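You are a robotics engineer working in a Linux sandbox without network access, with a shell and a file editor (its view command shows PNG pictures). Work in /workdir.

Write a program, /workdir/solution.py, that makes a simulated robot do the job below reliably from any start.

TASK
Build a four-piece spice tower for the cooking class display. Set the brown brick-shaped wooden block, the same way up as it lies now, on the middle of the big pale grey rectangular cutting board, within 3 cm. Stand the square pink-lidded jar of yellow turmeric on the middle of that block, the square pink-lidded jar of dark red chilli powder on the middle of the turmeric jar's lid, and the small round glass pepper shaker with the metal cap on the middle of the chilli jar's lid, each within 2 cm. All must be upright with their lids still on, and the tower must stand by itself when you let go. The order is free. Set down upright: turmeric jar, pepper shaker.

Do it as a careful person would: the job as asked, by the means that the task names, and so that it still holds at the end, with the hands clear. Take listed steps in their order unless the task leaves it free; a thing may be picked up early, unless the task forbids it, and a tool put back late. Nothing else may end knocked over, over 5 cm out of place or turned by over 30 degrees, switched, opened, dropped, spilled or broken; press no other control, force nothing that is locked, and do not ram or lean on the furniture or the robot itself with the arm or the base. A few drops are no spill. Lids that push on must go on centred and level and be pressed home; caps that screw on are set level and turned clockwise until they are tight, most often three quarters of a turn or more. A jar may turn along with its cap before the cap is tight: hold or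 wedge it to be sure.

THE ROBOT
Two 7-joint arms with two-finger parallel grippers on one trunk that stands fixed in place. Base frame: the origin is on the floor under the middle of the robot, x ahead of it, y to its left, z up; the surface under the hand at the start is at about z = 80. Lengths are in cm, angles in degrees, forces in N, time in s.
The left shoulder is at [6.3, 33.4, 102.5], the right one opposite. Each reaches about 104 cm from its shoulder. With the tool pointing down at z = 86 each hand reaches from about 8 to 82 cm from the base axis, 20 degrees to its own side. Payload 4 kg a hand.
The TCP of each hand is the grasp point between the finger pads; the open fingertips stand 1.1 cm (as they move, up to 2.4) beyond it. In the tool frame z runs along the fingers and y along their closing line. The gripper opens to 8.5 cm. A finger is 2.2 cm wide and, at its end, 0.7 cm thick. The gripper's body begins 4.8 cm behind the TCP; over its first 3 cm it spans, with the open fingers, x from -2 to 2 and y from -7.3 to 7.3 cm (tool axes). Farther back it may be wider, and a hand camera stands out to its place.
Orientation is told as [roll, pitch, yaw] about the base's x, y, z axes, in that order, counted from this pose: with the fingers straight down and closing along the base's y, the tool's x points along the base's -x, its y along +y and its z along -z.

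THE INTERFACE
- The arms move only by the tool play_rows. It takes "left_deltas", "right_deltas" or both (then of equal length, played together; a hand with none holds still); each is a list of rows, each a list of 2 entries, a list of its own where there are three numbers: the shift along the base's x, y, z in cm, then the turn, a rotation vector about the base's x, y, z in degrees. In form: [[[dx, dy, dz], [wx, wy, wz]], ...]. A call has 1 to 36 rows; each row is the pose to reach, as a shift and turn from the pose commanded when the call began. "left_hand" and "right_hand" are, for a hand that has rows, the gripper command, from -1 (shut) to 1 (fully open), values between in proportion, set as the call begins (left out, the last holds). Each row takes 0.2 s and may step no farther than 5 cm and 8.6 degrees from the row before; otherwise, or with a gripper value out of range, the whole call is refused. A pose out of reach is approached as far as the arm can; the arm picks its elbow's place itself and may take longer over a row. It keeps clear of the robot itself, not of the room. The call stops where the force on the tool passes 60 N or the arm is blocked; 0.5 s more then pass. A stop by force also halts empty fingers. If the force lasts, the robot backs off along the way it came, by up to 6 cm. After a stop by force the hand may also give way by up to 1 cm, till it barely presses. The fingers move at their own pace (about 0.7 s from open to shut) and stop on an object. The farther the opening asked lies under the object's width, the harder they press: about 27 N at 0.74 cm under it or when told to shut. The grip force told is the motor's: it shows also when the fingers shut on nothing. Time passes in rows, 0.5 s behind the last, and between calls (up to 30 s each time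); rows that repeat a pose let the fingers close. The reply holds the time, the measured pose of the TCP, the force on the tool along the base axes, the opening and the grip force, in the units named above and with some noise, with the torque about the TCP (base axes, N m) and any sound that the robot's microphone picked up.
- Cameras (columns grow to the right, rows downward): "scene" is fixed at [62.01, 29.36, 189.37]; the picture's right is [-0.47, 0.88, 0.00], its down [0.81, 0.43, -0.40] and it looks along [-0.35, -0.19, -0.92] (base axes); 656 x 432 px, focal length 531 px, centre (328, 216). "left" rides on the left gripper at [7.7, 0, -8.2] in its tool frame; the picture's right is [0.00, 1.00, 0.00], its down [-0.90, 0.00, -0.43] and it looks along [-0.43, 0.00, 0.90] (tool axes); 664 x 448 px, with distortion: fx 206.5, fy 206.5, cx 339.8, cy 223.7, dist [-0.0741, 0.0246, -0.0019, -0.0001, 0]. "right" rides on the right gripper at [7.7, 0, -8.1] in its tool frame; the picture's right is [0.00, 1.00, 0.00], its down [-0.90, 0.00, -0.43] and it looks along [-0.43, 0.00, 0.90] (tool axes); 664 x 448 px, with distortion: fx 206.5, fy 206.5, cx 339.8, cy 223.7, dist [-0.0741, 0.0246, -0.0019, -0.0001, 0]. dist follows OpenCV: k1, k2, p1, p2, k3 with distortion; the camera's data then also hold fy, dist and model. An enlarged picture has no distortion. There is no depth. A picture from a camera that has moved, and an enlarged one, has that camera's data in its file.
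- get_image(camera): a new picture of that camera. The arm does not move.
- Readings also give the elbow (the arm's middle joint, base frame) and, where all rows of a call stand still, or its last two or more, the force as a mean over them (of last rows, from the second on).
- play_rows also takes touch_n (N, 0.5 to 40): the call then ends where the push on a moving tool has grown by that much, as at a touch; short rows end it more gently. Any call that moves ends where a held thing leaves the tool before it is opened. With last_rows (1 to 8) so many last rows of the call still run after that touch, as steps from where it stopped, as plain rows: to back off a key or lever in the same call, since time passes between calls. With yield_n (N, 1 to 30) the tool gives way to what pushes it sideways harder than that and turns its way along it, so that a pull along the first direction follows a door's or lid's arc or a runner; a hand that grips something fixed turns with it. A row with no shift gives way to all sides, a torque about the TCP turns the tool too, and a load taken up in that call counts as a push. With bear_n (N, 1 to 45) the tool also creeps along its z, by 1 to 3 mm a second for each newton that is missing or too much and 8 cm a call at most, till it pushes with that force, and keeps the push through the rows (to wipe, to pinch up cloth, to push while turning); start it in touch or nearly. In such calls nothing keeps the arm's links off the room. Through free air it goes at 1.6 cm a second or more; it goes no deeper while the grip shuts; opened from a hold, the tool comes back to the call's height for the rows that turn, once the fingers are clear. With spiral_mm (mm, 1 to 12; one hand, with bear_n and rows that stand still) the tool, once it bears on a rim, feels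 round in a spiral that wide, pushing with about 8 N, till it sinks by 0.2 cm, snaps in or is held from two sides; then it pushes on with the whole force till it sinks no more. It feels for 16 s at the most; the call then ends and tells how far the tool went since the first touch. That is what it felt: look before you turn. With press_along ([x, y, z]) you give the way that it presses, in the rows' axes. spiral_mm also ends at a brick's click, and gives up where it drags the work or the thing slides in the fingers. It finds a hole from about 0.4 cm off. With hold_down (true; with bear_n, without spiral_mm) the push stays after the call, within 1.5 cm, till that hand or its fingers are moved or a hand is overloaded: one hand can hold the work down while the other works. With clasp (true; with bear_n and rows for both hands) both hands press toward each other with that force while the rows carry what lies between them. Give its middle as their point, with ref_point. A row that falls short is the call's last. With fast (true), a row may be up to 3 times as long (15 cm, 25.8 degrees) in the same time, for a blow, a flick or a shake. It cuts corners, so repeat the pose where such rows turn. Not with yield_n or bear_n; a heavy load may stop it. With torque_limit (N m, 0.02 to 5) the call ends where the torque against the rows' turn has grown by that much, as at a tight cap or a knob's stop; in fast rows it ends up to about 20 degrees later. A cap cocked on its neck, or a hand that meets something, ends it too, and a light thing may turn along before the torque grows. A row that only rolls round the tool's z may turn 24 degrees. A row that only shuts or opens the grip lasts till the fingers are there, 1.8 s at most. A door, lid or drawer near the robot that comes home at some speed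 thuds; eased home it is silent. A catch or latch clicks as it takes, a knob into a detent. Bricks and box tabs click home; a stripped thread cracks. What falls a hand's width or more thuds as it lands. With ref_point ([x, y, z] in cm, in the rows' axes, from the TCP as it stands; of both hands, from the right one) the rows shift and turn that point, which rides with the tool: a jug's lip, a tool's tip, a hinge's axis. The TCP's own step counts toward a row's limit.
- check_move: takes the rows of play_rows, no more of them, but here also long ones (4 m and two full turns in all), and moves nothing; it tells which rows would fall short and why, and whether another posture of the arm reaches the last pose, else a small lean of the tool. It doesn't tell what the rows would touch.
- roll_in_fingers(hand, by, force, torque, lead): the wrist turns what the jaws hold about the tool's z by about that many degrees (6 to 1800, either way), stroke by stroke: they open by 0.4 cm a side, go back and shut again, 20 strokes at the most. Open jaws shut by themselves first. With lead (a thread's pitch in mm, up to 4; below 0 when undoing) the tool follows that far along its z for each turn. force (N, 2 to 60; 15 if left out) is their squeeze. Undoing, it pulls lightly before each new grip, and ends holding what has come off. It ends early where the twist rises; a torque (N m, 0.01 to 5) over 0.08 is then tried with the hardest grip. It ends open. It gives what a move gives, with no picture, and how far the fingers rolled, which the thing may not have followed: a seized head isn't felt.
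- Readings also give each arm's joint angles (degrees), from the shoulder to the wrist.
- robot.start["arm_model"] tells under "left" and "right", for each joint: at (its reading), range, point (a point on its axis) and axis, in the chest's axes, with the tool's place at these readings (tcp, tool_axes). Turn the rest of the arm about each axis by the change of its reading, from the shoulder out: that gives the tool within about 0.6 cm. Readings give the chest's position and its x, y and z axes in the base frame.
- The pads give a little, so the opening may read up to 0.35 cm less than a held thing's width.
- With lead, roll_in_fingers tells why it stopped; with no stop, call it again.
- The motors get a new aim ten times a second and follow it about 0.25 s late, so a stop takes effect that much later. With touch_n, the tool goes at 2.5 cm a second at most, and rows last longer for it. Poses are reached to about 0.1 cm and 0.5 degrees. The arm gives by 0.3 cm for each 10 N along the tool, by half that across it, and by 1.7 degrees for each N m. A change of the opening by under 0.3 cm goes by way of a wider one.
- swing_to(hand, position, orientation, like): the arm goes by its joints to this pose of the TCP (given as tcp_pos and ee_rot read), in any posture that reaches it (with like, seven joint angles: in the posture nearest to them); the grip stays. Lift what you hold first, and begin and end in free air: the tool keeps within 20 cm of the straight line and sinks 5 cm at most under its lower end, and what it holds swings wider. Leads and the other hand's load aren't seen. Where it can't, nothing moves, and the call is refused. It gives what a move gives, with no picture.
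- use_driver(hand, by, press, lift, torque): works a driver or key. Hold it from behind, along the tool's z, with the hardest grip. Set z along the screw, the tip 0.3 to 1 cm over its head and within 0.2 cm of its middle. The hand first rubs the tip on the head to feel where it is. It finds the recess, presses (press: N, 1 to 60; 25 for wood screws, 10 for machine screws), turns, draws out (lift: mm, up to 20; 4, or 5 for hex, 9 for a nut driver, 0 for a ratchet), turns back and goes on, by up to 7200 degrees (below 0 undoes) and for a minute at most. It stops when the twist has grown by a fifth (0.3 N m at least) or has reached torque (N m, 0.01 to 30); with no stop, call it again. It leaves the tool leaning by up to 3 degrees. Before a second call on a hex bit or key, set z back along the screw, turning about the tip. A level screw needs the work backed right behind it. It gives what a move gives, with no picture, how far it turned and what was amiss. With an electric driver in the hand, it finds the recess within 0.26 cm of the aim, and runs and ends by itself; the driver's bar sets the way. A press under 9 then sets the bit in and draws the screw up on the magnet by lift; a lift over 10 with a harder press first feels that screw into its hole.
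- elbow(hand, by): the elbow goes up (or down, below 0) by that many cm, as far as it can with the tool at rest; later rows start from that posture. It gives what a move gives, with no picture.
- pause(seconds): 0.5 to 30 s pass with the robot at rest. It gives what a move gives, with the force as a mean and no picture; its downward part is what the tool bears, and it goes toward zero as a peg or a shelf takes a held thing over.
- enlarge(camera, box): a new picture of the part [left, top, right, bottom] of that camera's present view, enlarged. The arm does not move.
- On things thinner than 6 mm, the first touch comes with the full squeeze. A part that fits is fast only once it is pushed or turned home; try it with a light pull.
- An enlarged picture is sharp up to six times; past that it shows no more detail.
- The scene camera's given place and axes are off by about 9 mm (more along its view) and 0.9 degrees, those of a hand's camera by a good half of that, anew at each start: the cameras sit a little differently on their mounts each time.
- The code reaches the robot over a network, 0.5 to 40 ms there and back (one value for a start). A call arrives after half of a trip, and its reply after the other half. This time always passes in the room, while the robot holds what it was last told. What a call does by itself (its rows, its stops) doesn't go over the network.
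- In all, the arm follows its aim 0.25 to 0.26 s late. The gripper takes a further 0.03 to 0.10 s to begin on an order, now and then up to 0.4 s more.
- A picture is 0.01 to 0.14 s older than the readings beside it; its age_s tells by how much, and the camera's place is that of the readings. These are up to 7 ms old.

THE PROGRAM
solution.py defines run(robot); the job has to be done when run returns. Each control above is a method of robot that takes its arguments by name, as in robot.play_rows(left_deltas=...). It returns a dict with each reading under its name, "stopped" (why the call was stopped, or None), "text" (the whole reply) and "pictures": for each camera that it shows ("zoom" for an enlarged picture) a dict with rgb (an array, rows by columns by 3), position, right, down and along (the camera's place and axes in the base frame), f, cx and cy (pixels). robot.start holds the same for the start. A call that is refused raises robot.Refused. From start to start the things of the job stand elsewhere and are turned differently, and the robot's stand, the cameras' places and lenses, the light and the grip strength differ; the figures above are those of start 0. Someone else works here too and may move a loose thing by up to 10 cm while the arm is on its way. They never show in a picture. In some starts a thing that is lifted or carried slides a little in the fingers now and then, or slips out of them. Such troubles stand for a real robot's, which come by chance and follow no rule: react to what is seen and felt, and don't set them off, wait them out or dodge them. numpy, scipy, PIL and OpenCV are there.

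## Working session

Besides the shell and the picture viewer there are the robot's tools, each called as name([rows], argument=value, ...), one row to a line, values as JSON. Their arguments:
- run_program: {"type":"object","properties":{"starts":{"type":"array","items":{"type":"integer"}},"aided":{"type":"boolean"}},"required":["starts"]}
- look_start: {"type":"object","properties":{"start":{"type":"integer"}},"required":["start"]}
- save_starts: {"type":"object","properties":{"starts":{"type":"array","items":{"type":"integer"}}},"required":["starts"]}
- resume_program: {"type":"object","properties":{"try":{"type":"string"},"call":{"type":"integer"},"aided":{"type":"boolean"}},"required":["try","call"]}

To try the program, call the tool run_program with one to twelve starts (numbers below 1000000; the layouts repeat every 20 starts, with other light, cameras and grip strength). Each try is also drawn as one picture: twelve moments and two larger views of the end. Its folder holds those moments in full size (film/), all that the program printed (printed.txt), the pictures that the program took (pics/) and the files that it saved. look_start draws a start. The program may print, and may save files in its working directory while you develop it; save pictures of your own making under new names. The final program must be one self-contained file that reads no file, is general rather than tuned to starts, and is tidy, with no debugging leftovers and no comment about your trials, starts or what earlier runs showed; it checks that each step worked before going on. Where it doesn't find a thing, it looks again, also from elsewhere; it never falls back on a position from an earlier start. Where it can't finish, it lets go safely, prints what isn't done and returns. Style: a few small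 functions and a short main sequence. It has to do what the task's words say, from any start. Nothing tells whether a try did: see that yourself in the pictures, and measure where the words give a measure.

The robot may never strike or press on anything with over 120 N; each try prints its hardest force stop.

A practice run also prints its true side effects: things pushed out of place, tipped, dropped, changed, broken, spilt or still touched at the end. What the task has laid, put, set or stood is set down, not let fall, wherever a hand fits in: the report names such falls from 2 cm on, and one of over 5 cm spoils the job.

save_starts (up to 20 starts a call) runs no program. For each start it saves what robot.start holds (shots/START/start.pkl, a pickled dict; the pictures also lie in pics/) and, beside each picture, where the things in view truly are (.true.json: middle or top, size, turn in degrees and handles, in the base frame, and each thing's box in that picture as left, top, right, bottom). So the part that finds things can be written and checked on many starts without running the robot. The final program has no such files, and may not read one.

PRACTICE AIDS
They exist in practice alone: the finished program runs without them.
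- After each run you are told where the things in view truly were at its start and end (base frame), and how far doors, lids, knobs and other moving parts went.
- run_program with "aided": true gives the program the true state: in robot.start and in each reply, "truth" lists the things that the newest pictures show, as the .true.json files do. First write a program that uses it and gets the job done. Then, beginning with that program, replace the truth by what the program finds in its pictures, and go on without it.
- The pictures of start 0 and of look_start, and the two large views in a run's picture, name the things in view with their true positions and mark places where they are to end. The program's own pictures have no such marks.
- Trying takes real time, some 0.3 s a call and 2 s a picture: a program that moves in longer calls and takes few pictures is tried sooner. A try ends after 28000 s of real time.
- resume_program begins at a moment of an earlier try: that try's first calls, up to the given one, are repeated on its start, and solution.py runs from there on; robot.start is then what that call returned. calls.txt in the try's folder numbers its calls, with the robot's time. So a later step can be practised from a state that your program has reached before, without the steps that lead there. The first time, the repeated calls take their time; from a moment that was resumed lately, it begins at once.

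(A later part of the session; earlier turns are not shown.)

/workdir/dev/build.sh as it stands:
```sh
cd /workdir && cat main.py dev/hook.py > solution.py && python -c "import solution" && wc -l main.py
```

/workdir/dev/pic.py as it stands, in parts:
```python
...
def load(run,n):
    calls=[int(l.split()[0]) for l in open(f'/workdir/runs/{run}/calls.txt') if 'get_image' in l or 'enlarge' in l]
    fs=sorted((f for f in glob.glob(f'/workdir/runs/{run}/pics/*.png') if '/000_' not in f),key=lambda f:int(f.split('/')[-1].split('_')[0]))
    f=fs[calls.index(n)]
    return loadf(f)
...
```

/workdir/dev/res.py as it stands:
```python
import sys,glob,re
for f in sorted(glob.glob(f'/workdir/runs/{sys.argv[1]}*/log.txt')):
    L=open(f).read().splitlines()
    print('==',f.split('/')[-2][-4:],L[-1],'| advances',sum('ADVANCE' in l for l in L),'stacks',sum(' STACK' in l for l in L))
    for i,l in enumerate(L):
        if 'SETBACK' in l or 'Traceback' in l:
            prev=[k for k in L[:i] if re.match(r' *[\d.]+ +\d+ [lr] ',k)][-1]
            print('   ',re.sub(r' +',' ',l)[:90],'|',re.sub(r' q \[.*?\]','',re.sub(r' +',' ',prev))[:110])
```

View /workdir/runs/022_start1017/film.png

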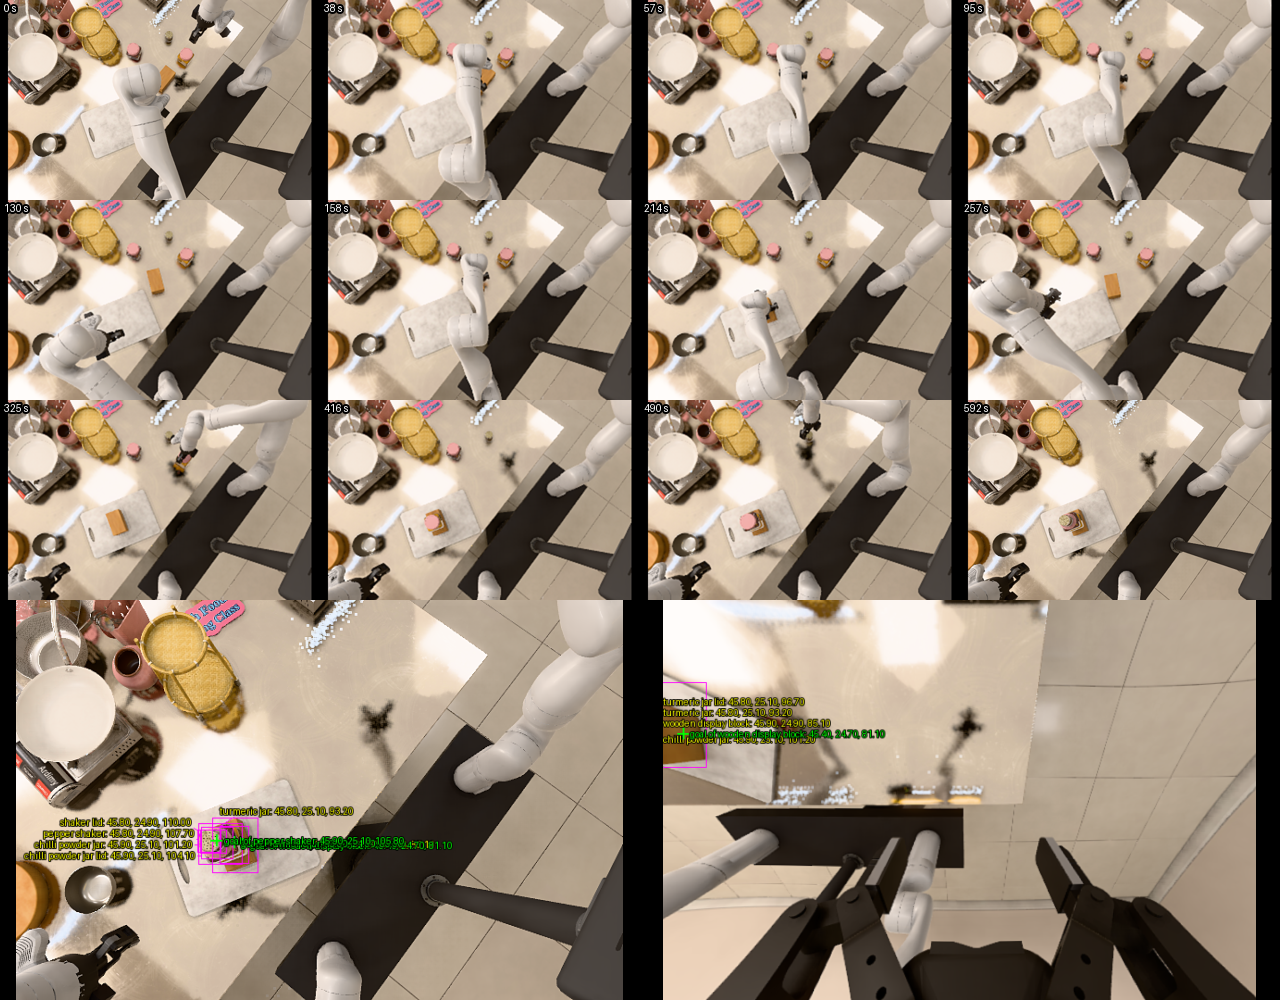

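```bash
cd /workdir && cp solution.py dev/final.py && sh dev/build.sh
```

```text
598 main.py
```

run_program(starts=[1000,1010,1014,1017], aided=true)

```text
start 1000: the program ran to its end; ended at 472 s after 238 calls; force stops 0; side effects: none; picture: runs/023_start1000/film.png
truly, at the start (base frame, cm): wooden display block middle [35.4, -6.8, 84.0], turned 90.0 degrees; board top [39.9, 41.9, 81.1], turned 98.0 degrees; turmeric jar middle [35.0, -22.0, 84.1], turned 90.0 degrees; chilli powder jar middle [60.0, -6.5, 83.5], turned 110.0 degrees; turmeric jar lid middle [35.0, -22.0, 87.6], turned 90.0 degrees; pepper shaker middle [50.0, -26.0, 82.6], turned 90.0 degrees; chilli powder jar lid middle [60.0, -6.5, 86.4], turned 110.0 degrees; shaker lid middle [50.0, -26.0, 84.9], turned 90.0 degrees; bamboo tray stand middle [79.8, 0.6, 92.3], turned 130.0 degrees; plastic board middle [39.9, 41.9, 80.5], turned 98.0 degrees
truly, at the end (base frame, cm): wooden display block middle [39.9, 42.5, 85.1], turned 98.0 degrees; board top [39.9, 41.9, 81.1], turned 98.0 degrees; turmeric jar middle [40.0, 42.5, 93.2], turned 98.0 degrees; chilli powder jar middle [40.0, 42.4, 101.2], turned -173.0 degrees; turmeric jar lid middle [40.0, 42.5, 96.7], turned 98.0 degrees; pepper shaker middle [40.0, 42.4, 107.7], turned 128.0 degrees; chilli powder jar lid middle [40.0, 42.4, 104.1], turned -173.0 degrees; shaker lid middle [40.0, 42.4, 110.0], turned 128.0 degrees; plastic board middle [39.9, 41.9, 80.5], turned 98.0 degrees
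Setback: the left hand was held up or lost its load.
Setback: the left hand was held up or lost its load.
Setback: the left hand was held up or lost its load.
The tower stands.

start 1010: the program ran to its end; ended at 385 s after 224 calls; force stops 0; side effects: none; picture: runs/023_start1010/film.png
truly, at the start (base frame, cm): wooden display block middle [51.3, 5.9, 84.0], turned 90.0 degrees; board top [44.2, 33.5, 81.1], turned 12.0 degrees; turmeric jar middle [40.0, -17.0, 84.1], turned 90.0 degrees; chilli powder jar middle [65.0, -1.5, 83.5], turned 110.0 degrees; turmeric jar lid middle [40.0, -17.0, 87.6], turned 90.0 degrees; pepper shaker middle [55.0, -21.0, 82.6], turned 90.0 degrees; chilli powder jar lid middle [65.0, -1.5, 86.4], turned 110.0 degrees; plastic board middle [44.2, 33.5, 80.5], turned 12.0 degrees; shaker lid middle [55.0, -21.0, 84.9], turned 90.0 degrees
truly, at the end (base frame, cm): wooden display block middle [44.3, 33.9, 85.1], turned 102.0 degrees; board top [44.2, 33.5, 81.1], turned 12.0 degrees; turmeric jar middle [44.3, 33.8, 93.2], turned -168.0 degrees; chilli powder jar middle [44.7, 33.7, 101.2], turned -167.0 degrees; turmeric jar lid middle [44.3, 33.8, 96.7], turned -168.0 degrees; pepper shaker middle [44.8, 33.7, 107.7], turned 135.0 degrees; chilli powder jar lid middle [44.7, 33.7, 104.1], turned -167.0 degrees; shaker lid middle [44.8, 33.7, 110.0], turned 135.0 degrees; plastic board middle [44.2, 33.5, 80.5], turned 12.0 degrees
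Setback: the wooden block has slid in the fingers.
Setback: the chilli jar has slid in the fingers.
Setback: the left hand was held up or lost its load.
The tower stands.

start 1014: the program ran to its end; ended at 393 s after 220 calls; force stops 0; side effects: none; picture: runs/023_start1014/film.png
truly, at the start (base frame, cm): wooden display block middle [48.3, -6.6, 84.0], turned 90.0 degrees; board top [47.7, 34.1, 81.1], turned 95.0 degrees; turmeric jar middle [40.0, -22.0, 84.1], turned 90.0 degrees; chilli powder jar middle [65.0, -6.5, 83.5], turned 110.0 degrees; turmeric jar lid middle [40.0, -22.0, 87.6], turned 90.0 degrees; pepper shaker middle [55.0, -26.0, 82.6], turned 90.0 degrees; chilli powder jar lid middle [65.0, -6.5, 86.4], turned 110.0 degrees; shaker lid middle [55.0, -26.0, 84.9], turned 90.0 degrees
truly, at the end (base frame, cm): wooden display block middle [48.2, 34.3, 85.1], turned 95.0 degrees; board top [47.7, 34.1, 81.1], turned 95.0 degrees; turmeric jar middle [48.0, 34.0, 93.2], turned -175.0 degrees; chilli powder jar middle [47.6, 34.0, 101.2], turned -175.0 degrees; turmeric jar lid middle [48.0, 34.0, 96.7], turned -175.0 degrees; pepper shaker middle [47.5, 33.9, 107.7], turned 127.0 degrees; chilli powder jar lid middle [47.6, 34.0, 104.1], turned -175.0 degrees; shaker lid middle [47.5, 33.9, 110.0], turned 127.0 degrees; plastic board middle [47.7, 34.1, 80.5], turned 95.0 degrees
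Setback: the wooden block has slid in the fingers.
Setback: the left hand was held up or lost its load.
Setback: the right hand was held up or lost its load.
The tower stands.

start 1017: the program ran to its end; ended at 369 s after 206 calls; force stops 0; side effects: none; picture: runs/023_start1017/film.png
truly, at the start (base frame, cm): wooden display block middle [41.5, -9.1, 84.0], turned 90.0 degrees; board top [45.4, 24.7, 81.1], turned 61.0 degrees; turmeric jar middle [40.0, -27.0, 84.1], turned 90.0 degrees; chilli powder jar middle [65.0, -11.5, 83.5], turned 110.0 degrees; turmeric jar lid middle [40.0, -27.0, 87.6], turned 90.0 degrees; pepper shaker middle [55.0, -31.0, 82.6], turned 90.0 degrees; chilli powder jar lid middle [65.0, -11.5, 86.4], turned 110.0 degrees; shaker lid middle [55.0, -31.0, 84.9], turned 90.0 degrees; plastic board middle [45.4, 24.7, 80.5], turned 61.0 degrees
truly, at the end (base frame, cm): wooden display block middle [46.0, 24.7, 85.1], turned 151.0 degrees; board top [45.4, 24.7, 81.1], turned 61.0 degrees; turmeric jar middle [45.7, 25.0, 93.2], turned 60.0 degrees; chilli powder jar middle [45.5, 25.0, 101.2], turned 150.0 degrees; turmeric jar lid middle [45.7, 25.0, 96.7], turned 60.0 degrees; pepper shaker middle [45.1, 25.1, 107.7], turned 104.0 degrees; chilli powder jar lid middle [45.5, 25.0, 104.1], turned 150.0 degrees; shaker lid middle [45.1, 25.1, 110.0], turned 104.0 degrees
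Setback: the left hand was held up or lost its load.
Setback: the turmeric jar has slid in the fingers.
The tower stands.
```

```bash
cd /workdir && python dev/res.py 023 | cut -c1-230; grep -h -o "stopped in row.*" runs/0[12]*/log.txt | sed 's/row [0-9]*/row N/' | sort | uniq -c | sort -rn | head; grep -n "def move" -A 24 main.py; grep -rhn "stopped in row" dev/*.txt runs/00[1-4]*/printed.txt 2>/dev/null | cut -c1-300 | head -5
```

```text
== 1000  471.5 END cpu 67.8 | advances 10 stacks 7
     47.9 SETBACK stack the left hand was held up or lost its load |  47.9 24 l [35.73 -2.21 88.38] [ 0.2 0. 90.3] F [ 0.6 -0.7 -4.1] w 6.99 {'touch_n': 2} stopped in row 2 (left 
     102.8 SETBACK stack the left hand was held up or lost its load |  102.8 52 l [38.14 23.36 88.65] [-0.2 0.1 94.3] F [0.1 0.7 0.3] w 7.13 {'touch_n': 2} stopped in row 2 (left h
     263.6 SETBACK stack the left hand was held up or lost its load |  263.6 125 l [43.59 8.13 88.2 ] [ 0. -0.1 -176.7] F [-0.3 0.4 0.7] w 7.42 {'touch_n': 2} stopped in row 3 (lef
== 1010  384.9 END cpu 55.6 | advances 9 stacks 7
     42.1 SETBACK check_hold the wooden block has slid in the fingers |  42.1 22 l [51.49 5.96 88.4 ] [-0.1 0.1 90.7] F [-0.1 -0.1 -2.4] w 7.0 {} 
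     209.6 SETBACK check_hold the chilli jar has slid in the fingers |  209.6 114 l [45.06 -0.05 86.94] [ 0. -0.2 109.3] F [-1.1 0.6 -2.6] w 6.78 {} 
     257.4 SETBACK stack the left hand was held up or lost its load |  257.4 145 l [46.01 11.97 86.94] [ -0.4 0.3 -167.1] F [-0.4 -0.8 -0.9] w 7.36 {'touch_n': 2} stopped in row 11
== 1014  393.3 END cpu 55.8 | advances 9 stacks 6
     45.5 SETBACK check_hold the wooden block has slid in the fingers |  45.5 23 l [48.23 -6.7 88.42] [-0.2 0. 90. ] F [ 0.4 0.2 -1.4] w 7.0 {} 
     92.9 SETBACK stack the left hand was held up or lost its load |  92.9 52 l [48.28 -2.98 88.61] [-0.2 -0.3 90.9] F [-0.2 1. 0.1] w 7.11 {'touch_n': 2} stopped in row 2 (left h
     190.4 SETBACK put_aside the right hand was held up or lost its load |  190.4 107 r [ 41.75 -14.49 88.25] [ 0.1 0. 179.6] F [ 0. -0.1 -0.6] w 7.35 {'touch_n': 2} stopped in row 3 (r
== 1017  368.9 END cpu 47.5 | advances 9 stacks 5
     57.8 SETBACK stack the left hand was held up or lost its load |  57.8 25 l [44.67 17.24 88.35] [ -0.1 0.1 136.3] F [0.1 0.7 0.7] w 7.14 {'touch_n': 2} stopped in row 3 (left 
     60.0 SETBACK put_aside the left hand was held up or lost its load |  60.0 27 l [45.08 17.25 91.5 ] [ -0.2 0.2 136.3] F [-0.4 0.1 6.9] w 0.0 {'touch_n': 2} stopped in row 1 (left 
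     139.1 SETBACK check_hold the turmeric jar has slid in the fingers |  139.1 78 r [ 39.87 -26.92 88.3 ] [ 0.3 -0.1 -179.3] F [-0.2 0.6 -0.3] w 6.79 {} 
    289 stopped in row N (left hand): the force on the too 
    183 stopped in row N (right hand): the force on the t 
     52 stopped in row N (left hand): the force on the to 
     32 stopped in row N (right hand): the force on the to 
      1 stopped in row N (left hand): the held thing left  
218:    def move(self, goal, pace=4.0, **options):
219-        """Goes straight to a pose; False if a touch, a lost load or the reach ended it early."""
220-        while True:
221-            way, start = goal - self.pose, self.pose
222-            count = int(max(norm(way[:3]) / pace, (abs(way[3]) + norm(self.lean)) / 8)) + 1
223-            shares = np.arange(1, min(count, 20) + 1) / count
224-            turns = (Rotation.from_rotvec(np.outer(shares, [0, 0, way[3]]), True)
225-                     * Rotation.from_rotvec(np.outer(shares / shares[-1], -self.lean), True)).as_rotvec(True)
226-            rows = np.stack([np.outer(shares, way[:3]), turns], 1).tolist()
227-            reply = self.robot.play_rows(**{f"{self.side}_deltas": rows}, **options)
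228-            self.note(reply)
229-            miss = start + way * shares[-1] - self.pose
230-            if reply["stopped"] or norm(miss[:3]) > 0.8 or abs(miss[3]) > 4:
231-                return False
232-            if count <= 20:
233-                return True
234-
235-    def go(self, goal, **options):
236-        if not self.move(goal, **options):
237-            raise Setback(f"the {self.side} hand was held up or lost its load")
238-
239-    def at_height(self, z):
240-        return np.r_[self.pose[:2], z, self.pose[3]]
241-
242-    def grip(self, opening):
66:left go [39.9 41.9 98.1] 90 None {} -> [37.45 15.54 98.06] [-0.1  0.2 89.9] F [-0.3 -1.  -0.6] M [ 0.06 -0.05  0.04] w 0.0 20.4 [ 38.3  11.   11.5 107.2  -2.7  61.9  64.4] stopped in row 11 (left hand): the held thing left the tool; the commanded pose is now the measured one t 38.2 []
237:right go [45 -5 82] None None {'touch_n': 3} -> [44.97 -4.98 83.06] [  0.    0.2 -89.9] F [-0.1 -0.4  0.8] M [ 0.03 -0.03  0.  ] w 4.7 26.7 [ 17.4  41.  -28.7  96.4  24.6  48.8  33.6] stopped in row 10 (right hand): the force on the tool changed by as much as was asked; the commanded pose now li
258:stopped in row 10 (right hand): the force on the tool changed by as much as was asked; the commanded pose now lies on the row's line, as far along as the tool got
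290:left go [ 45  -5 112] None None {} -> [45.04 -5.05 99.05] [-1.8  1.9 90.4] F [-1.4  0.4  2. ] M [-0.02 -0.08 -0.02] w 0.02 17.3 [43.  32.7 -1.8 71.9  1.  72.7 44.8] stopped in row 8 (left hand): the held thing left the tool; the commanded pose is now the measured one t 142.4 []
9:l t 27.6 [39.85 41.97 86.19] F [ 0.3 -0.8 -3.1] M [ 0.04 -0.04  0.03] w 6.99 26.2 stopped in row 5 (left hand): the force on the tool changed  
```

```bash
cd /workdir && ls runs/022_start1017/pics | head -6; python - <<'E'
import glob,json,numpy as np,os
for r in ('021_start1000','022_start1010','022_start1014','022_start1017'):
    calls=[l.split() for l in open(f'runs/{r}/calls.txt')]
    T={int(c[0]):float(c[1]) for c in calls}; imgs=[int(c[0]) for c in calls if c[3]=='get_image']
    J=[f for f in sorted(glob.glob(f'runs/{r}/pics/*.json')) if not os.path.basename(f).startswith('000') and 'true' not in f]
    pos=[json.load(open(f))['position'] for f in J]
    assert len(pos)==len(imgs),(len(pos),len(imgs))
    for k in range(len(imgs)-1):
        if pos[k][2]<97.5 and pos[k+1][2]>123:
            n=imgs[k]; print(r,'hold pic',n,np.round(pos[k],1),[(m,round(T[m]-T[m-1],1)) for m in range(n+1,imgs[k+1])])
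E
```

```text
000_left.json
000_left.png
000_right.json
000_right.png
000_scene.json
000_scene.png
021_start1000 hold pic 23 [ 35.4 -14.5  96.7] [(24, 6.1), (25, 2.3), (26, 1.3), (27, 1.5), (28, 0.7), (29, 0.7), (30, 1.5), (31, 0.7), (32, 3.3)]
022_start1010 hold pic 49 [ 40.4 -24.8  96.3] [(50, 3.2), (51, 0.9), (52, 0.7), (53, 1.3), (54, 0.7), (55, 0.7), (56, 1.4), (57, 0.7), (58, 4.3)]
022_start1010 hold pic 153 [52.  -3.6 94.1] [(154, 4.2), (155, 0.9), (156, 0.7), (157, 1.3), (158, 0.9), (159, 0.7), (160, 1.5), (161, 0.7), (162, 1.6), (163, 2.6)]
022_start1014 hold pic 86 [62.4  1.1 95. ] [(87, 2.0), (88, 1.2), (89, 0.7), (90, 1.1), (91, 0.7), (92, 1.3), (93, 0.7), (94, 0.7), (95, 1.5)]
022_start1017 hold pic 24 [ 41.2 -16.8  96.4] [(25, 5.4), (26, 1.3), (27, 2.0), (28, 1.9), (29, 2.4), (30, 1.2), (31, 1.4), (32, 0.7), (33, 0.7), (34, 0.7), (35, 0.7), (36, 2.9)]
022_start1017 hold pic 54 [ 49.5 -11.4  96.4] [(55, 6.5), (56, 3.5), (57, 1.3), (58, 4.8), (59, 4.8), (60, 3.0), (61, 1.2), (62, 1.3), (63, 0.8), (64, 0.7), (65, 0.7), (66, 0.7), (67, 2.9)]
022_start1017 hold pic 85 [50.  -9.8 96.7] [(86, 7.2), (87, 1.4), (88, 0.8), (89, 0.7), (90, 1.2), (91, 0.8), (92, 0.7), (93, 0.7), (94, 0.7), (95, 2.3)]
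022_start1017 hold pic 113 [51.7  5.3 96.5] [(114, 3.7), (115, 3.5), (116, 1.3), (117, 6.3), (118, 5.3), (119, 1.2), (120, 0.7), (121, 0.9), (122, 0.7), (123, 1.5), (124, 0.7), (125, 2.7)]
022_start1017 hold pic 171 [ 47.7 -26.7  96.1] [(172, 1.5), (173, 1.3), (174, 0.7), (175, 0.9), (176, 1.2), (177, 2.1), (178, 0.7), (179, 0.7), (180, 1.8)]
022_start1017 hold pic 270 [ 63.2 -31.   93.9] [(271, 3.6), (272, 0.7), (273, 0.7), (274, 1.0), (275, 1.2), (276, 1.3), (277, 0.9), (278, 0.8), (279, 2.2)]
```

```bash
cd /workdir && cat > solution.py <<'E'
import numpy as np
def run(robot):
    s = robot.start
    side = min(("left", "right"), key=lambda k: s[k + "_tcp_pos"][2])
    tcp = np.array(s[side + "_tcp_pos"])
    r = robot.get_image(camera=side)
    names = ("wooden display block", "turmeric jar", "chilli powder jar", "pepper shaker")
    near = min((t for t in r["truth"] if t["name"] in names), key=lambda t: np.linalg.norm(np.array(t["centre"][:2]) - tcp[:2]))
    print(side, tcp, "width", s[side + "_width"], (s.get("stopped") or "")[:60], "|", near["name"], near["centre"], "foot, top", near["foot_top_z"], "tilt", near.get("tilt"))
E
```

```text
(no output)
```

resume_program(try="021_start1000", call=24, aided=true)

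```text
start 1000: the program ran to its end; ended at 55 s after 1 calls; force stops 0; side effects: display block is still touched; picture: runs/024_start1000/film.png
truly, at the start (base frame, cm): wooden display block middle [35.4, -6.8, 84.0], turned 90.0 degrees; board top [39.9, 41.9, 81.1], turned 98.0 degrees; turmeric jar middle [35.0, -22.0, 84.1], turned 90.0 degrees; chilli powder jar middle [60.0, -6.5, 83.5], turned 110.0 degrees; turmeric jar lid middle [35.0, -22.0, 87.6], turned 90.0 degrees; pepper shaker middle [50.0, -26.0, 82.6], turned 90.0 degrees; chilli powder jar lid middle [60.0, -6.5, 86.4], turned 110.0 degrees; shaker lid middle [50.0, -26.0, 84.9], turned 90.0 degrees; bamboo tray stand middle [79.8, 0.6, 92.3], turned 130.0 degrees; plastic board middle [39.9, 41.9, 80.5], turned 98.0 degrees
truly, at the end (base frame, cm): wooden display block middle [36.6, 6.1, 86.2], turned 92.0 degrees; board top [39.9, 41.9, 81.1], turned 98.0 degrees; turmeric jar middle [35.0, -22.0, 84.1], turned 90.0 degrees; chilli powder jar middle [60.0, -6.5, 83.5], turned 110.0 degrees; turmeric jar lid middle [35.0, -22.0, 87.6], turned 90.0 degrees; pepper shaker middle [50.0, -26.0, 82.6], turned 90.0 degrees; chilli powder jar lid middle [60.0, -6.5, 86.4], turned 110.0 degrees; shaker lid middle [50.0, -26.0, 84.9], turned 90.0 degrees; plastic board middle [39.9, 41.9, 80.5], turned 98.0 degrees; bamboo tray stand middle [79.8, 0.6, 92.3], turned 130.0 degrees
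left [36.61  6.11 88.18] width 6.98 stopped in row 4 (left hand): the force on the tool changed  | wooden display block [36.6, 6.1, 86.2] foot, top [82.2, 90.2] tilt 0
```

resume_program(try="022_start1010", call=50, aided=true)

```text
start 1010: the program ran to its end; ended at 101 s after 1 calls; force stops 0; side effects: none; picture: runs/025_start1010/film.png
truly, at the start (base frame, cm): wooden display block middle [51.3, 5.9, 84.0], turned 90.0 degrees; board top [44.2, 33.5, 81.1], turned 12.0 degrees; turmeric jar middle [40.0, -17.0, 84.1], turned 90.0 degrees; chilli powder jar middle [65.0, -1.5, 83.5], turned 110.0 degrees; turmeric jar lid middle [40.0, -17.0, 87.6], turned 90.0 degrees; pepper shaker middle [55.0, -21.0, 82.6], turned 90.0 degrees; chilli powder jar lid middle [65.0, -1.5, 86.4], turned 110.0 degrees; plastic board middle [44.2, 33.5, 80.5], turned 12.0 degrees; shaker lid middle [55.0, -21.0, 84.9], turned 90.0 degrees
truly, at the end (base frame, cm): wooden display block middle [44.4, 33.3, 85.1], turned 101.0 degrees; board top [44.2, 33.5, 81.1], turned 12.0 degrees; turmeric jar middle [41.0, -11.1, 84.1], turned 110.0 degrees; chilli powder jar middle [65.0, -1.5, 83.5], turned 110.0 degrees; turmeric jar lid middle [41.0, -11.1, 87.6], turned 110.0 degrees; pepper shaker middle [55.0, -21.0, 82.6], turned 90.0 degrees; chilli powder jar lid middle [65.0, -1.5, 86.4], turned 110.0 degrees; shaker lid middle [55.0, -21.0, 84.9], turned 90.0 degrees
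left [ 41.06 -11.55  88.3 ] width 7.38 stopped in row 3 (left hand): the force on the tool changed  | turmeric jar [41.0, -11.1, 84.1] foot, top [80.0, 88.3] tilt 0
```

resume_program(try="022_start1010", call=154, aided=true)

```text
start 1010: the program ran to its end; ended at 291 s after 1 calls; force stops 0; side effects: shaker is still touched; picture: runs/026_start1010/film.png
truly, at the start (base frame, cm): wooden display block middle [51.3, 5.9, 84.0], turned 90.0 degrees; board top [44.2, 33.5, 81.1], turned 12.0 degrees; turmeric jar middle [40.0, -17.0, 84.1], turned 90.0 degrees; chilli powder jar middle [65.0, -1.5, 83.5], turned 110.0 degrees; turmeric jar lid middle [40.0, -17.0, 87.6], turned 90.0 degrees; pepper shaker middle [55.0, -21.0, 82.6], turned 90.0 degrees; chilli powder jar lid middle [65.0, -1.5, 86.4], turned 110.0 degrees; plastic board middle [44.2, 33.5, 80.5], turned 12.0 degrees; shaker lid middle [55.0, -21.0, 84.9], turned 90.0 degrees
truly, at the end (base frame, cm): wooden display block middle [44.4, 33.3, 85.1], turned 101.0 degrees; board top [44.2, 33.5, 81.1], turned 12.0 degrees; turmeric jar middle [43.5, 32.8, 93.2], turned -157.0 degrees; chilli powder jar middle [44.5, 33.2, 101.2], turned -166.0 degrees; turmeric jar lid middle [43.5, 32.8, 96.7], turned -157.0 degrees; pepper shaker middle [46.1, 12.4, 85.7], turned 138.0 degrees; chilli powder jar lid middle [44.5, 33.2, 104.1], turned -166.0 degrees; shaker lid middle [46.1, 12.4, 88.0], turned 138.0 degrees; plastic board middle [44.2, 33.5, 80.5], turned 12.0 degrees; bamboo tray stand middle [84.8, 5.6, 92.3], turned 130.0 degrees
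left [46.05 12.39 85.53] width 4.74  | pepper shaker [46.1, 12.4, 85.7] foot, top [83.0, 88.3] tilt 0
```

resume_program(try="022_start1014", call=87, aided=true)

```text
start 1014: the program ran to its end; ended at 181 s after 1 calls; force stops 0; side effects: none; picture: runs/027_start1014/film.png
truly, at the start (base frame, cm): wooden display block middle [48.3, -6.6, 84.0], turned 90.0 degrees; board top [47.7, 34.1, 81.1], turned 95.0 degrees; turmeric jar middle [40.0, -22.0, 84.1], turned 90.0 degrees; chilli powder jar middle [65.0, -6.5, 83.5], turned 110.0 degrees; turmeric jar lid middle [40.0, -22.0, 87.6], turned 90.0 degrees; pepper shaker middle [55.0, -26.0, 82.6], turned 90.0 degrees; chilli powder jar lid middle [65.0, -6.5, 86.4], turned 110.0 degrees; shaker lid middle [55.0, -26.0, 84.9], turned 90.0 degrees
truly, at the end (base frame, cm): wooden display block middle [48.4, 35.4, 85.1], turned 95.0 degrees; board top [47.7, 34.1, 81.1], turned 95.0 degrees; turmeric jar middle [48.5, 35.4, 93.2], turned 95.0 degrees; chilli powder jar middle [62.0, -5.3, 83.5], turned 113.0 degrees; turmeric jar lid middle [48.5, 35.4, 96.7], turned 95.0 degrees; pepper shaker middle [55.0, -26.0, 82.6], turned 90.0 degrees; chilli powder jar lid middle [62.0, -5.3, 86.4], turned 113.0 degrees; shaker lid middle [55.0, -26.0, 84.9], turned 90.0 degrees; bamboo tray stand middle [84.8, 0.6, 92.3], turned 130.0 degrees; cooking class sign middle [97.8, -15.0, 80.2], turned 76.0 degrees; glazed pot middle [100.8, 9.2, 84.9], turned 112.0 degrees; plastic board middle [47.7, 34.1, 80.5], turned 95.0 degrees
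right [62.25 -5.34 87.14] width 7.4 stopped in row 1 (right hand): the force on the tool changed | chilli powder jar [62.0, -5.3, 83.5] foot, top [80.0, 87.1] tilt 0
```

resume_program(try="022_start1017", call=25, aided=true)

```text
start 1017: the program ran to its end; ended at 53 s after 1 calls; force stops 0; side effects: none; picture: runs/028_start1017/film.png
truly, at the start (base frame, cm): wooden display block middle [41.5, -9.1, 84.0], turned 90.0 degrees; board top [45.4, 24.7, 81.1], turned 61.0 degrees; turmeric jar middle [40.0, -27.0, 84.1], turned 90.0 degrees; chilli powder jar middle [65.0, -11.5, 83.5], turned 110.0 degrees; turmeric jar lid middle [40.0, -27.0, 87.6], turned 90.0 degrees; pepper shaker middle [55.0, -31.0, 82.6], turned 90.0 degrees; chilli powder jar lid middle [65.0, -11.5, 86.4], turned 110.0 degrees; shaker lid middle [55.0, -31.0, 84.9], turned 90.0 degrees; plastic board middle [45.4, 24.7, 80.5], turned 61.0 degrees
truly, at the end (base frame, cm): wooden display block middle [43.0, 2.0, 84.9], turned 110.0 degrees; board top [45.4, 24.7, 81.1], turned 61.0 degrees; turmeric jar middle [40.0, -27.0, 84.1], turned 90.0 degrees; chilli powder jar middle [65.0, -11.5, 83.5], turned 110.0 degrees; turmeric jar lid middle [40.0, -27.0, 87.6], turned 90.0 degrees; pepper shaker middle [55.0, -31.0, 82.6], turned 90.0 degrees; chilli powder jar lid middle [65.0, -11.5, 86.4], turned 110.0 degrees; plastic board middle [45.4, 24.7, 80.5], turned 61.0 degrees; shaker lid middle [55.0, -31.0, 84.9], turned 90.0 degrees; bamboo tray stand middle [84.8, -4.4, 92.3], turned 130.0 degrees
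left [42.71  2.13 88.29] width 7.33 stopped in row 4 (left hand): the force on the tool changed  | wooden display block [43.0, 2.0, 84.9] foot, top [80.0, 89.7] tilt 8
```

resume_program(try="022_start1017", call=56, aided=true)

```text
start 1017: the program ran to its end; ended at 116 s after 1 calls; force stops 0; side effects: none; picture: runs/029_start1017/film.png
truly, at the start (base frame, cm): wooden display block middle [41.5, -9.1, 84.0], turned 90.0 degrees; board top [45.4, 24.7, 81.1], turned 61.0 degrees; turmeric jar middle [40.0, -27.0, 84.1], turned 90.0 degrees; chilli powder jar middle [65.0, -11.5, 83.5], turned 110.0 degrees; turmeric jar lid middle [40.0, -27.0, 87.6], turned 90.0 degrees; pepper shaker middle [55.0, -31.0, 82.6], turned 90.0 degrees; chilli powder jar lid middle [65.0, -11.5, 86.4], turned 110.0 degrees; shaker lid middle [55.0, -31.0, 84.9], turned 90.0 degrees; plastic board middle [45.4, 24.7, 80.5], turned 61.0 degrees
truly, at the end (base frame, cm): wooden display block middle [44.5, 0.5, 84.7], turned 137.0 degrees; board top [45.4, 24.7, 81.1], turned 61.0 degrees; turmeric jar middle [40.0, -27.0, 84.1], turned 90.0 degrees; chilli powder jar middle [65.0, -11.5, 83.5], turned 110.0 degrees; turmeric jar lid middle [40.0, -27.0, 87.6], turned 90.0 degrees; pepper shaker middle [55.0, -31.0, 82.6], turned 90.0 degrees; chilli powder jar lid middle [65.0, -11.5, 86.4], turned 110.0 degrees; plastic board middle [45.4, 24.7, 80.5], turned 61.0 degrees; steel bowl middle [68.0, 57.0, 83.0], turned 90.0 degrees; shaker lid middle [55.0, -31.0, 84.9], turned 90.0 degrees
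left [46.73 30.6  91.83] width 0.01  | wooden display block [44.5, 0.5, 84.7] foot, top [80.0, 89.5] tilt 9
```

resume_program(try="022_start1017", call=86, aided=true)

```text
start 1017: the program ran to its end; ended at 177 s after 1 calls; force stops 0; side effects: none; picture: runs/030_start1017/film.png
truly, at the start (base frame, cm): wooden display block middle [41.5, -9.1, 84.0], turned 90.0 degrees; board top [45.4, 24.7, 81.1], turned 61.0 degrees; turmeric jar middle [40.0, -27.0, 84.1], turned 90.0 degrees; chilli powder jar middle [65.0, -11.5, 83.5], turned 110.0 degrees; turmeric jar lid middle [40.0, -27.0, 87.6], turned 90.0 degrees; pepper shaker middle [55.0, -31.0, 82.6], turned 90.0 degrees; chilli powder jar lid middle [65.0, -11.5, 86.4], turned 110.0 degrees; shaker lid middle [55.0, -31.0, 84.9], turned 90.0 degrees; plastic board middle [45.4, 24.7, 80.5], turned 61.0 degrees
truly, at the end (base frame, cm): wooden display block middle [41.8, -0.8, 84.0], turned 144.0 degrees; board top [45.4, 24.7, 81.1], turned 61.0 degrees; turmeric jar middle [40.0, -27.0, 84.1], turned 90.0 degrees; chilli powder jar middle [65.0, -11.5, 83.5], turned 110.0 degrees; turmeric jar lid middle [40.0, -27.0, 87.6], turned 90.0 degrees; pepper shaker middle [55.0, -31.0, 82.6], turned 90.0 degrees; chilli powder jar lid middle [65.0, -11.5, 86.4], turned 110.0 degrees; plastic board middle [45.4, 24.7, 80.5], turned 61.0 degrees; steel bowl middle [68.0, 57.0, 83.0], turned 90.0 degrees; shaker lid middle [55.0, -31.0, 84.9], turned 90.0 degrees
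left [46.02 24.75 88.82] width 0.01  | wooden display block [41.8, -0.8, 84.0] foot, top [80.0, 88.0] tilt 0
```

resume_program(try="022_start1017", call=115, aided=true)

```text
start 1017: the program ran to its end; ended at 228 s after 1 calls; force stops 0; side effects: none; picture: runs/031_start1017/film.png
truly, at the start (base frame, cm): wooden display block middle [41.5, -9.1, 84.0], turned 90.0 degrees; board top [45.4, 24.7, 81.1], turned 61.0 degrees; turmeric jar middle [40.0, -27.0, 84.1], turned 90.0 degrees; chilli powder jar middle [65.0, -11.5, 83.5], turned 110.0 degrees; turmeric jar lid middle [40.0, -27.0, 87.6], turned 90.0 degrees; pepper shaker middle [55.0, -31.0, 82.6], turned 90.0 degrees; chilli powder jar lid middle [65.0, -11.5, 86.4], turned 110.0 degrees; shaker lid middle [55.0, -31.0, 84.9], turned 90.0 degrees; plastic board middle [45.4, 24.7, 80.5], turned 61.0 degrees
truly, at the end (base frame, cm): wooden display block middle [41.8, -0.8, 84.0], turned 144.0 degrees; board top [45.4, 24.7, 81.1], turned 61.0 degrees; turmeric jar middle [40.0, -27.0, 84.1], turned 90.0 degrees; chilli powder jar middle [65.0, -11.5, 83.5], turned 110.0 degrees; turmeric jar lid middle [40.0, -27.0, 87.6], turned 90.0 degrees; pepper shaker middle [55.0, -31.0, 82.6], turned 90.0 degrees; chilli powder jar lid middle [65.0, -11.5, 86.4], turned 110.0 degrees; plastic board middle [45.4, 24.7, 80.5], turned 61.0 degrees; steel bowl middle [68.0, 57.0, 83.0], turned 90.0 degrees; shaker lid middle [55.0, -31.0, 84.9], turned 90.0 degrees
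left [46.29 26.54 83.81] width 0.01  | wooden display block [41.8, -0.8, 84.0] foot, top [80.0, 88.0] tilt 0
```

resume_program(try="022_start1017", call=172, aided=true)

```text
start 1017: the program ran to its end; ended at 333 s after 1 calls; force stops 0; side effects: turmeric jar/cap is still touched; picture: runs/032_start1017/film.png
truly, at the start (base frame, cm): wooden display block middle [41.5, -9.1, 84.0], turned 90.0 degrees; board top [45.4, 24.7, 81.1], turned 61.0 degrees; turmeric jar middle [40.0, -27.0, 84.1], turned 90.0 degrees; chilli powder jar middle [65.0, -11.5, 83.5], turned 110.0 degrees; turmeric jar lid middle [40.0, -27.0, 87.6], turned 90.0 degrees; pepper shaker middle [55.0, -31.0, 82.6], turned 90.0 degrees; chilli powder jar lid middle [65.0, -11.5, 86.4], turned 110.0 degrees; shaker lid middle [55.0, -31.0, 84.9], turned 90.0 degrees; plastic board middle [45.4, 24.7, 80.5], turned 61.0 degrees
truly, at the end (base frame, cm): wooden display block middle [40.0, -4.2, 84.0], turned 138.0 degrees; board top [45.4, 24.7, 81.1], turned 61.0 degrees; turmeric jar middle [41.1, -18.7, 84.1], turned 92.0 degrees; chilli powder jar middle [65.0, -11.5, 83.5], turned 110.0 degrees; turmeric jar lid middle [41.1, -18.7, 87.6], turned 92.0 degrees; pepper shaker middle [55.0, -31.0, 82.6], turned 90.0 degrees; chilli powder jar lid middle [65.0, -11.5, 86.4], turned 110.0 degrees; shaker lid middle [55.0, -31.0, 84.9], turned 90.0 degrees; plastic board middle [45.4, 24.7, 80.5], turned 61.0 degrees
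right [ 40.9  -18.77  88.2 ] width 6.79 stopped in row 3 (right hand): the force on the tool changed | turmeric jar [41.1, -18.7, 84.1] foot, top [80.0, 88.3] tilt 0
```

resume_program(try="022_start1017", call=271, aided=true)

```text
start 1017: the program ran to its end; ended at 505 s after 1 calls; force stops 0; side effects: none; picture: runs/033_start1017/film.png
truly, at the start (base frame, cm): wooden display block middle [41.5, -9.1, 84.0], turned 90.0 degrees; board top [45.4, 24.7, 81.1], turned 61.0 degrees; turmeric jar middle [40.0, -27.0, 84.1], turned 90.0 degrees; chilli powder jar middle [65.0, -11.5, 83.5], turned 110.0 degrees; turmeric jar lid middle [40.0, -27.0, 87.6], turned 90.0 degrees; pepper shaker middle [55.0, -31.0, 82.6], turned 90.0 degrees; chilli powder jar lid middle [65.0, -11.5, 86.4], turned 110.0 degrees; shaker lid middle [55.0, -31.0, 84.9], turned 90.0 degrees; plastic board middle [45.4, 24.7, 80.5], turned 61.0 degrees
truly, at the end (base frame, cm): wooden display block middle [42.5, -2.2, 84.0], turned 146.0 degrees; board top [45.4, 24.7, 81.1], turned 61.0 degrees; turmeric jar middle [35.2, -12.0, 84.1], turned 72.0 degrees; chilli powder jar middle [65.0, -11.5, 83.5], turned 110.0 degrees; turmeric jar lid middle [35.2, -12.0, 87.6], turned 72.0 degrees; pepper shaker middle [55.0, -31.0, 82.6], turned 90.0 degrees; chilli powder jar lid middle [65.0, -11.5, 86.4], turned 110.0 degrees; shaker lid middle [55.0, -31.0, 84.9], turned 90.0 degrees; bamboo tray stand middle [84.8, -4.4, 92.3], turned 130.0 degrees; spare gas stove middle [87.6, -53.5, 84.9], turned 0.0 degrees
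right [ 49.17 -26.52  88.7 ] width 0.02  | pepper shaker [55.0, -31.0, 82.6] foot, top [80.0, 85.2] tilt 0
```

```bash
cd /workdir && cp dev/final.py solution.py && md5sum solution.py main.py runs/022_start1017/solution.py
```

```text
a6b1c06780b0cb4d9e4c3e8f6918cd65  solution.py
a6b1c06780b0cb4d9e4c3e8f6918cd65  main.py
a6b1c06780b0cb4d9e4c3e8f6918cd65  runs/022_start1017/solution.py
```

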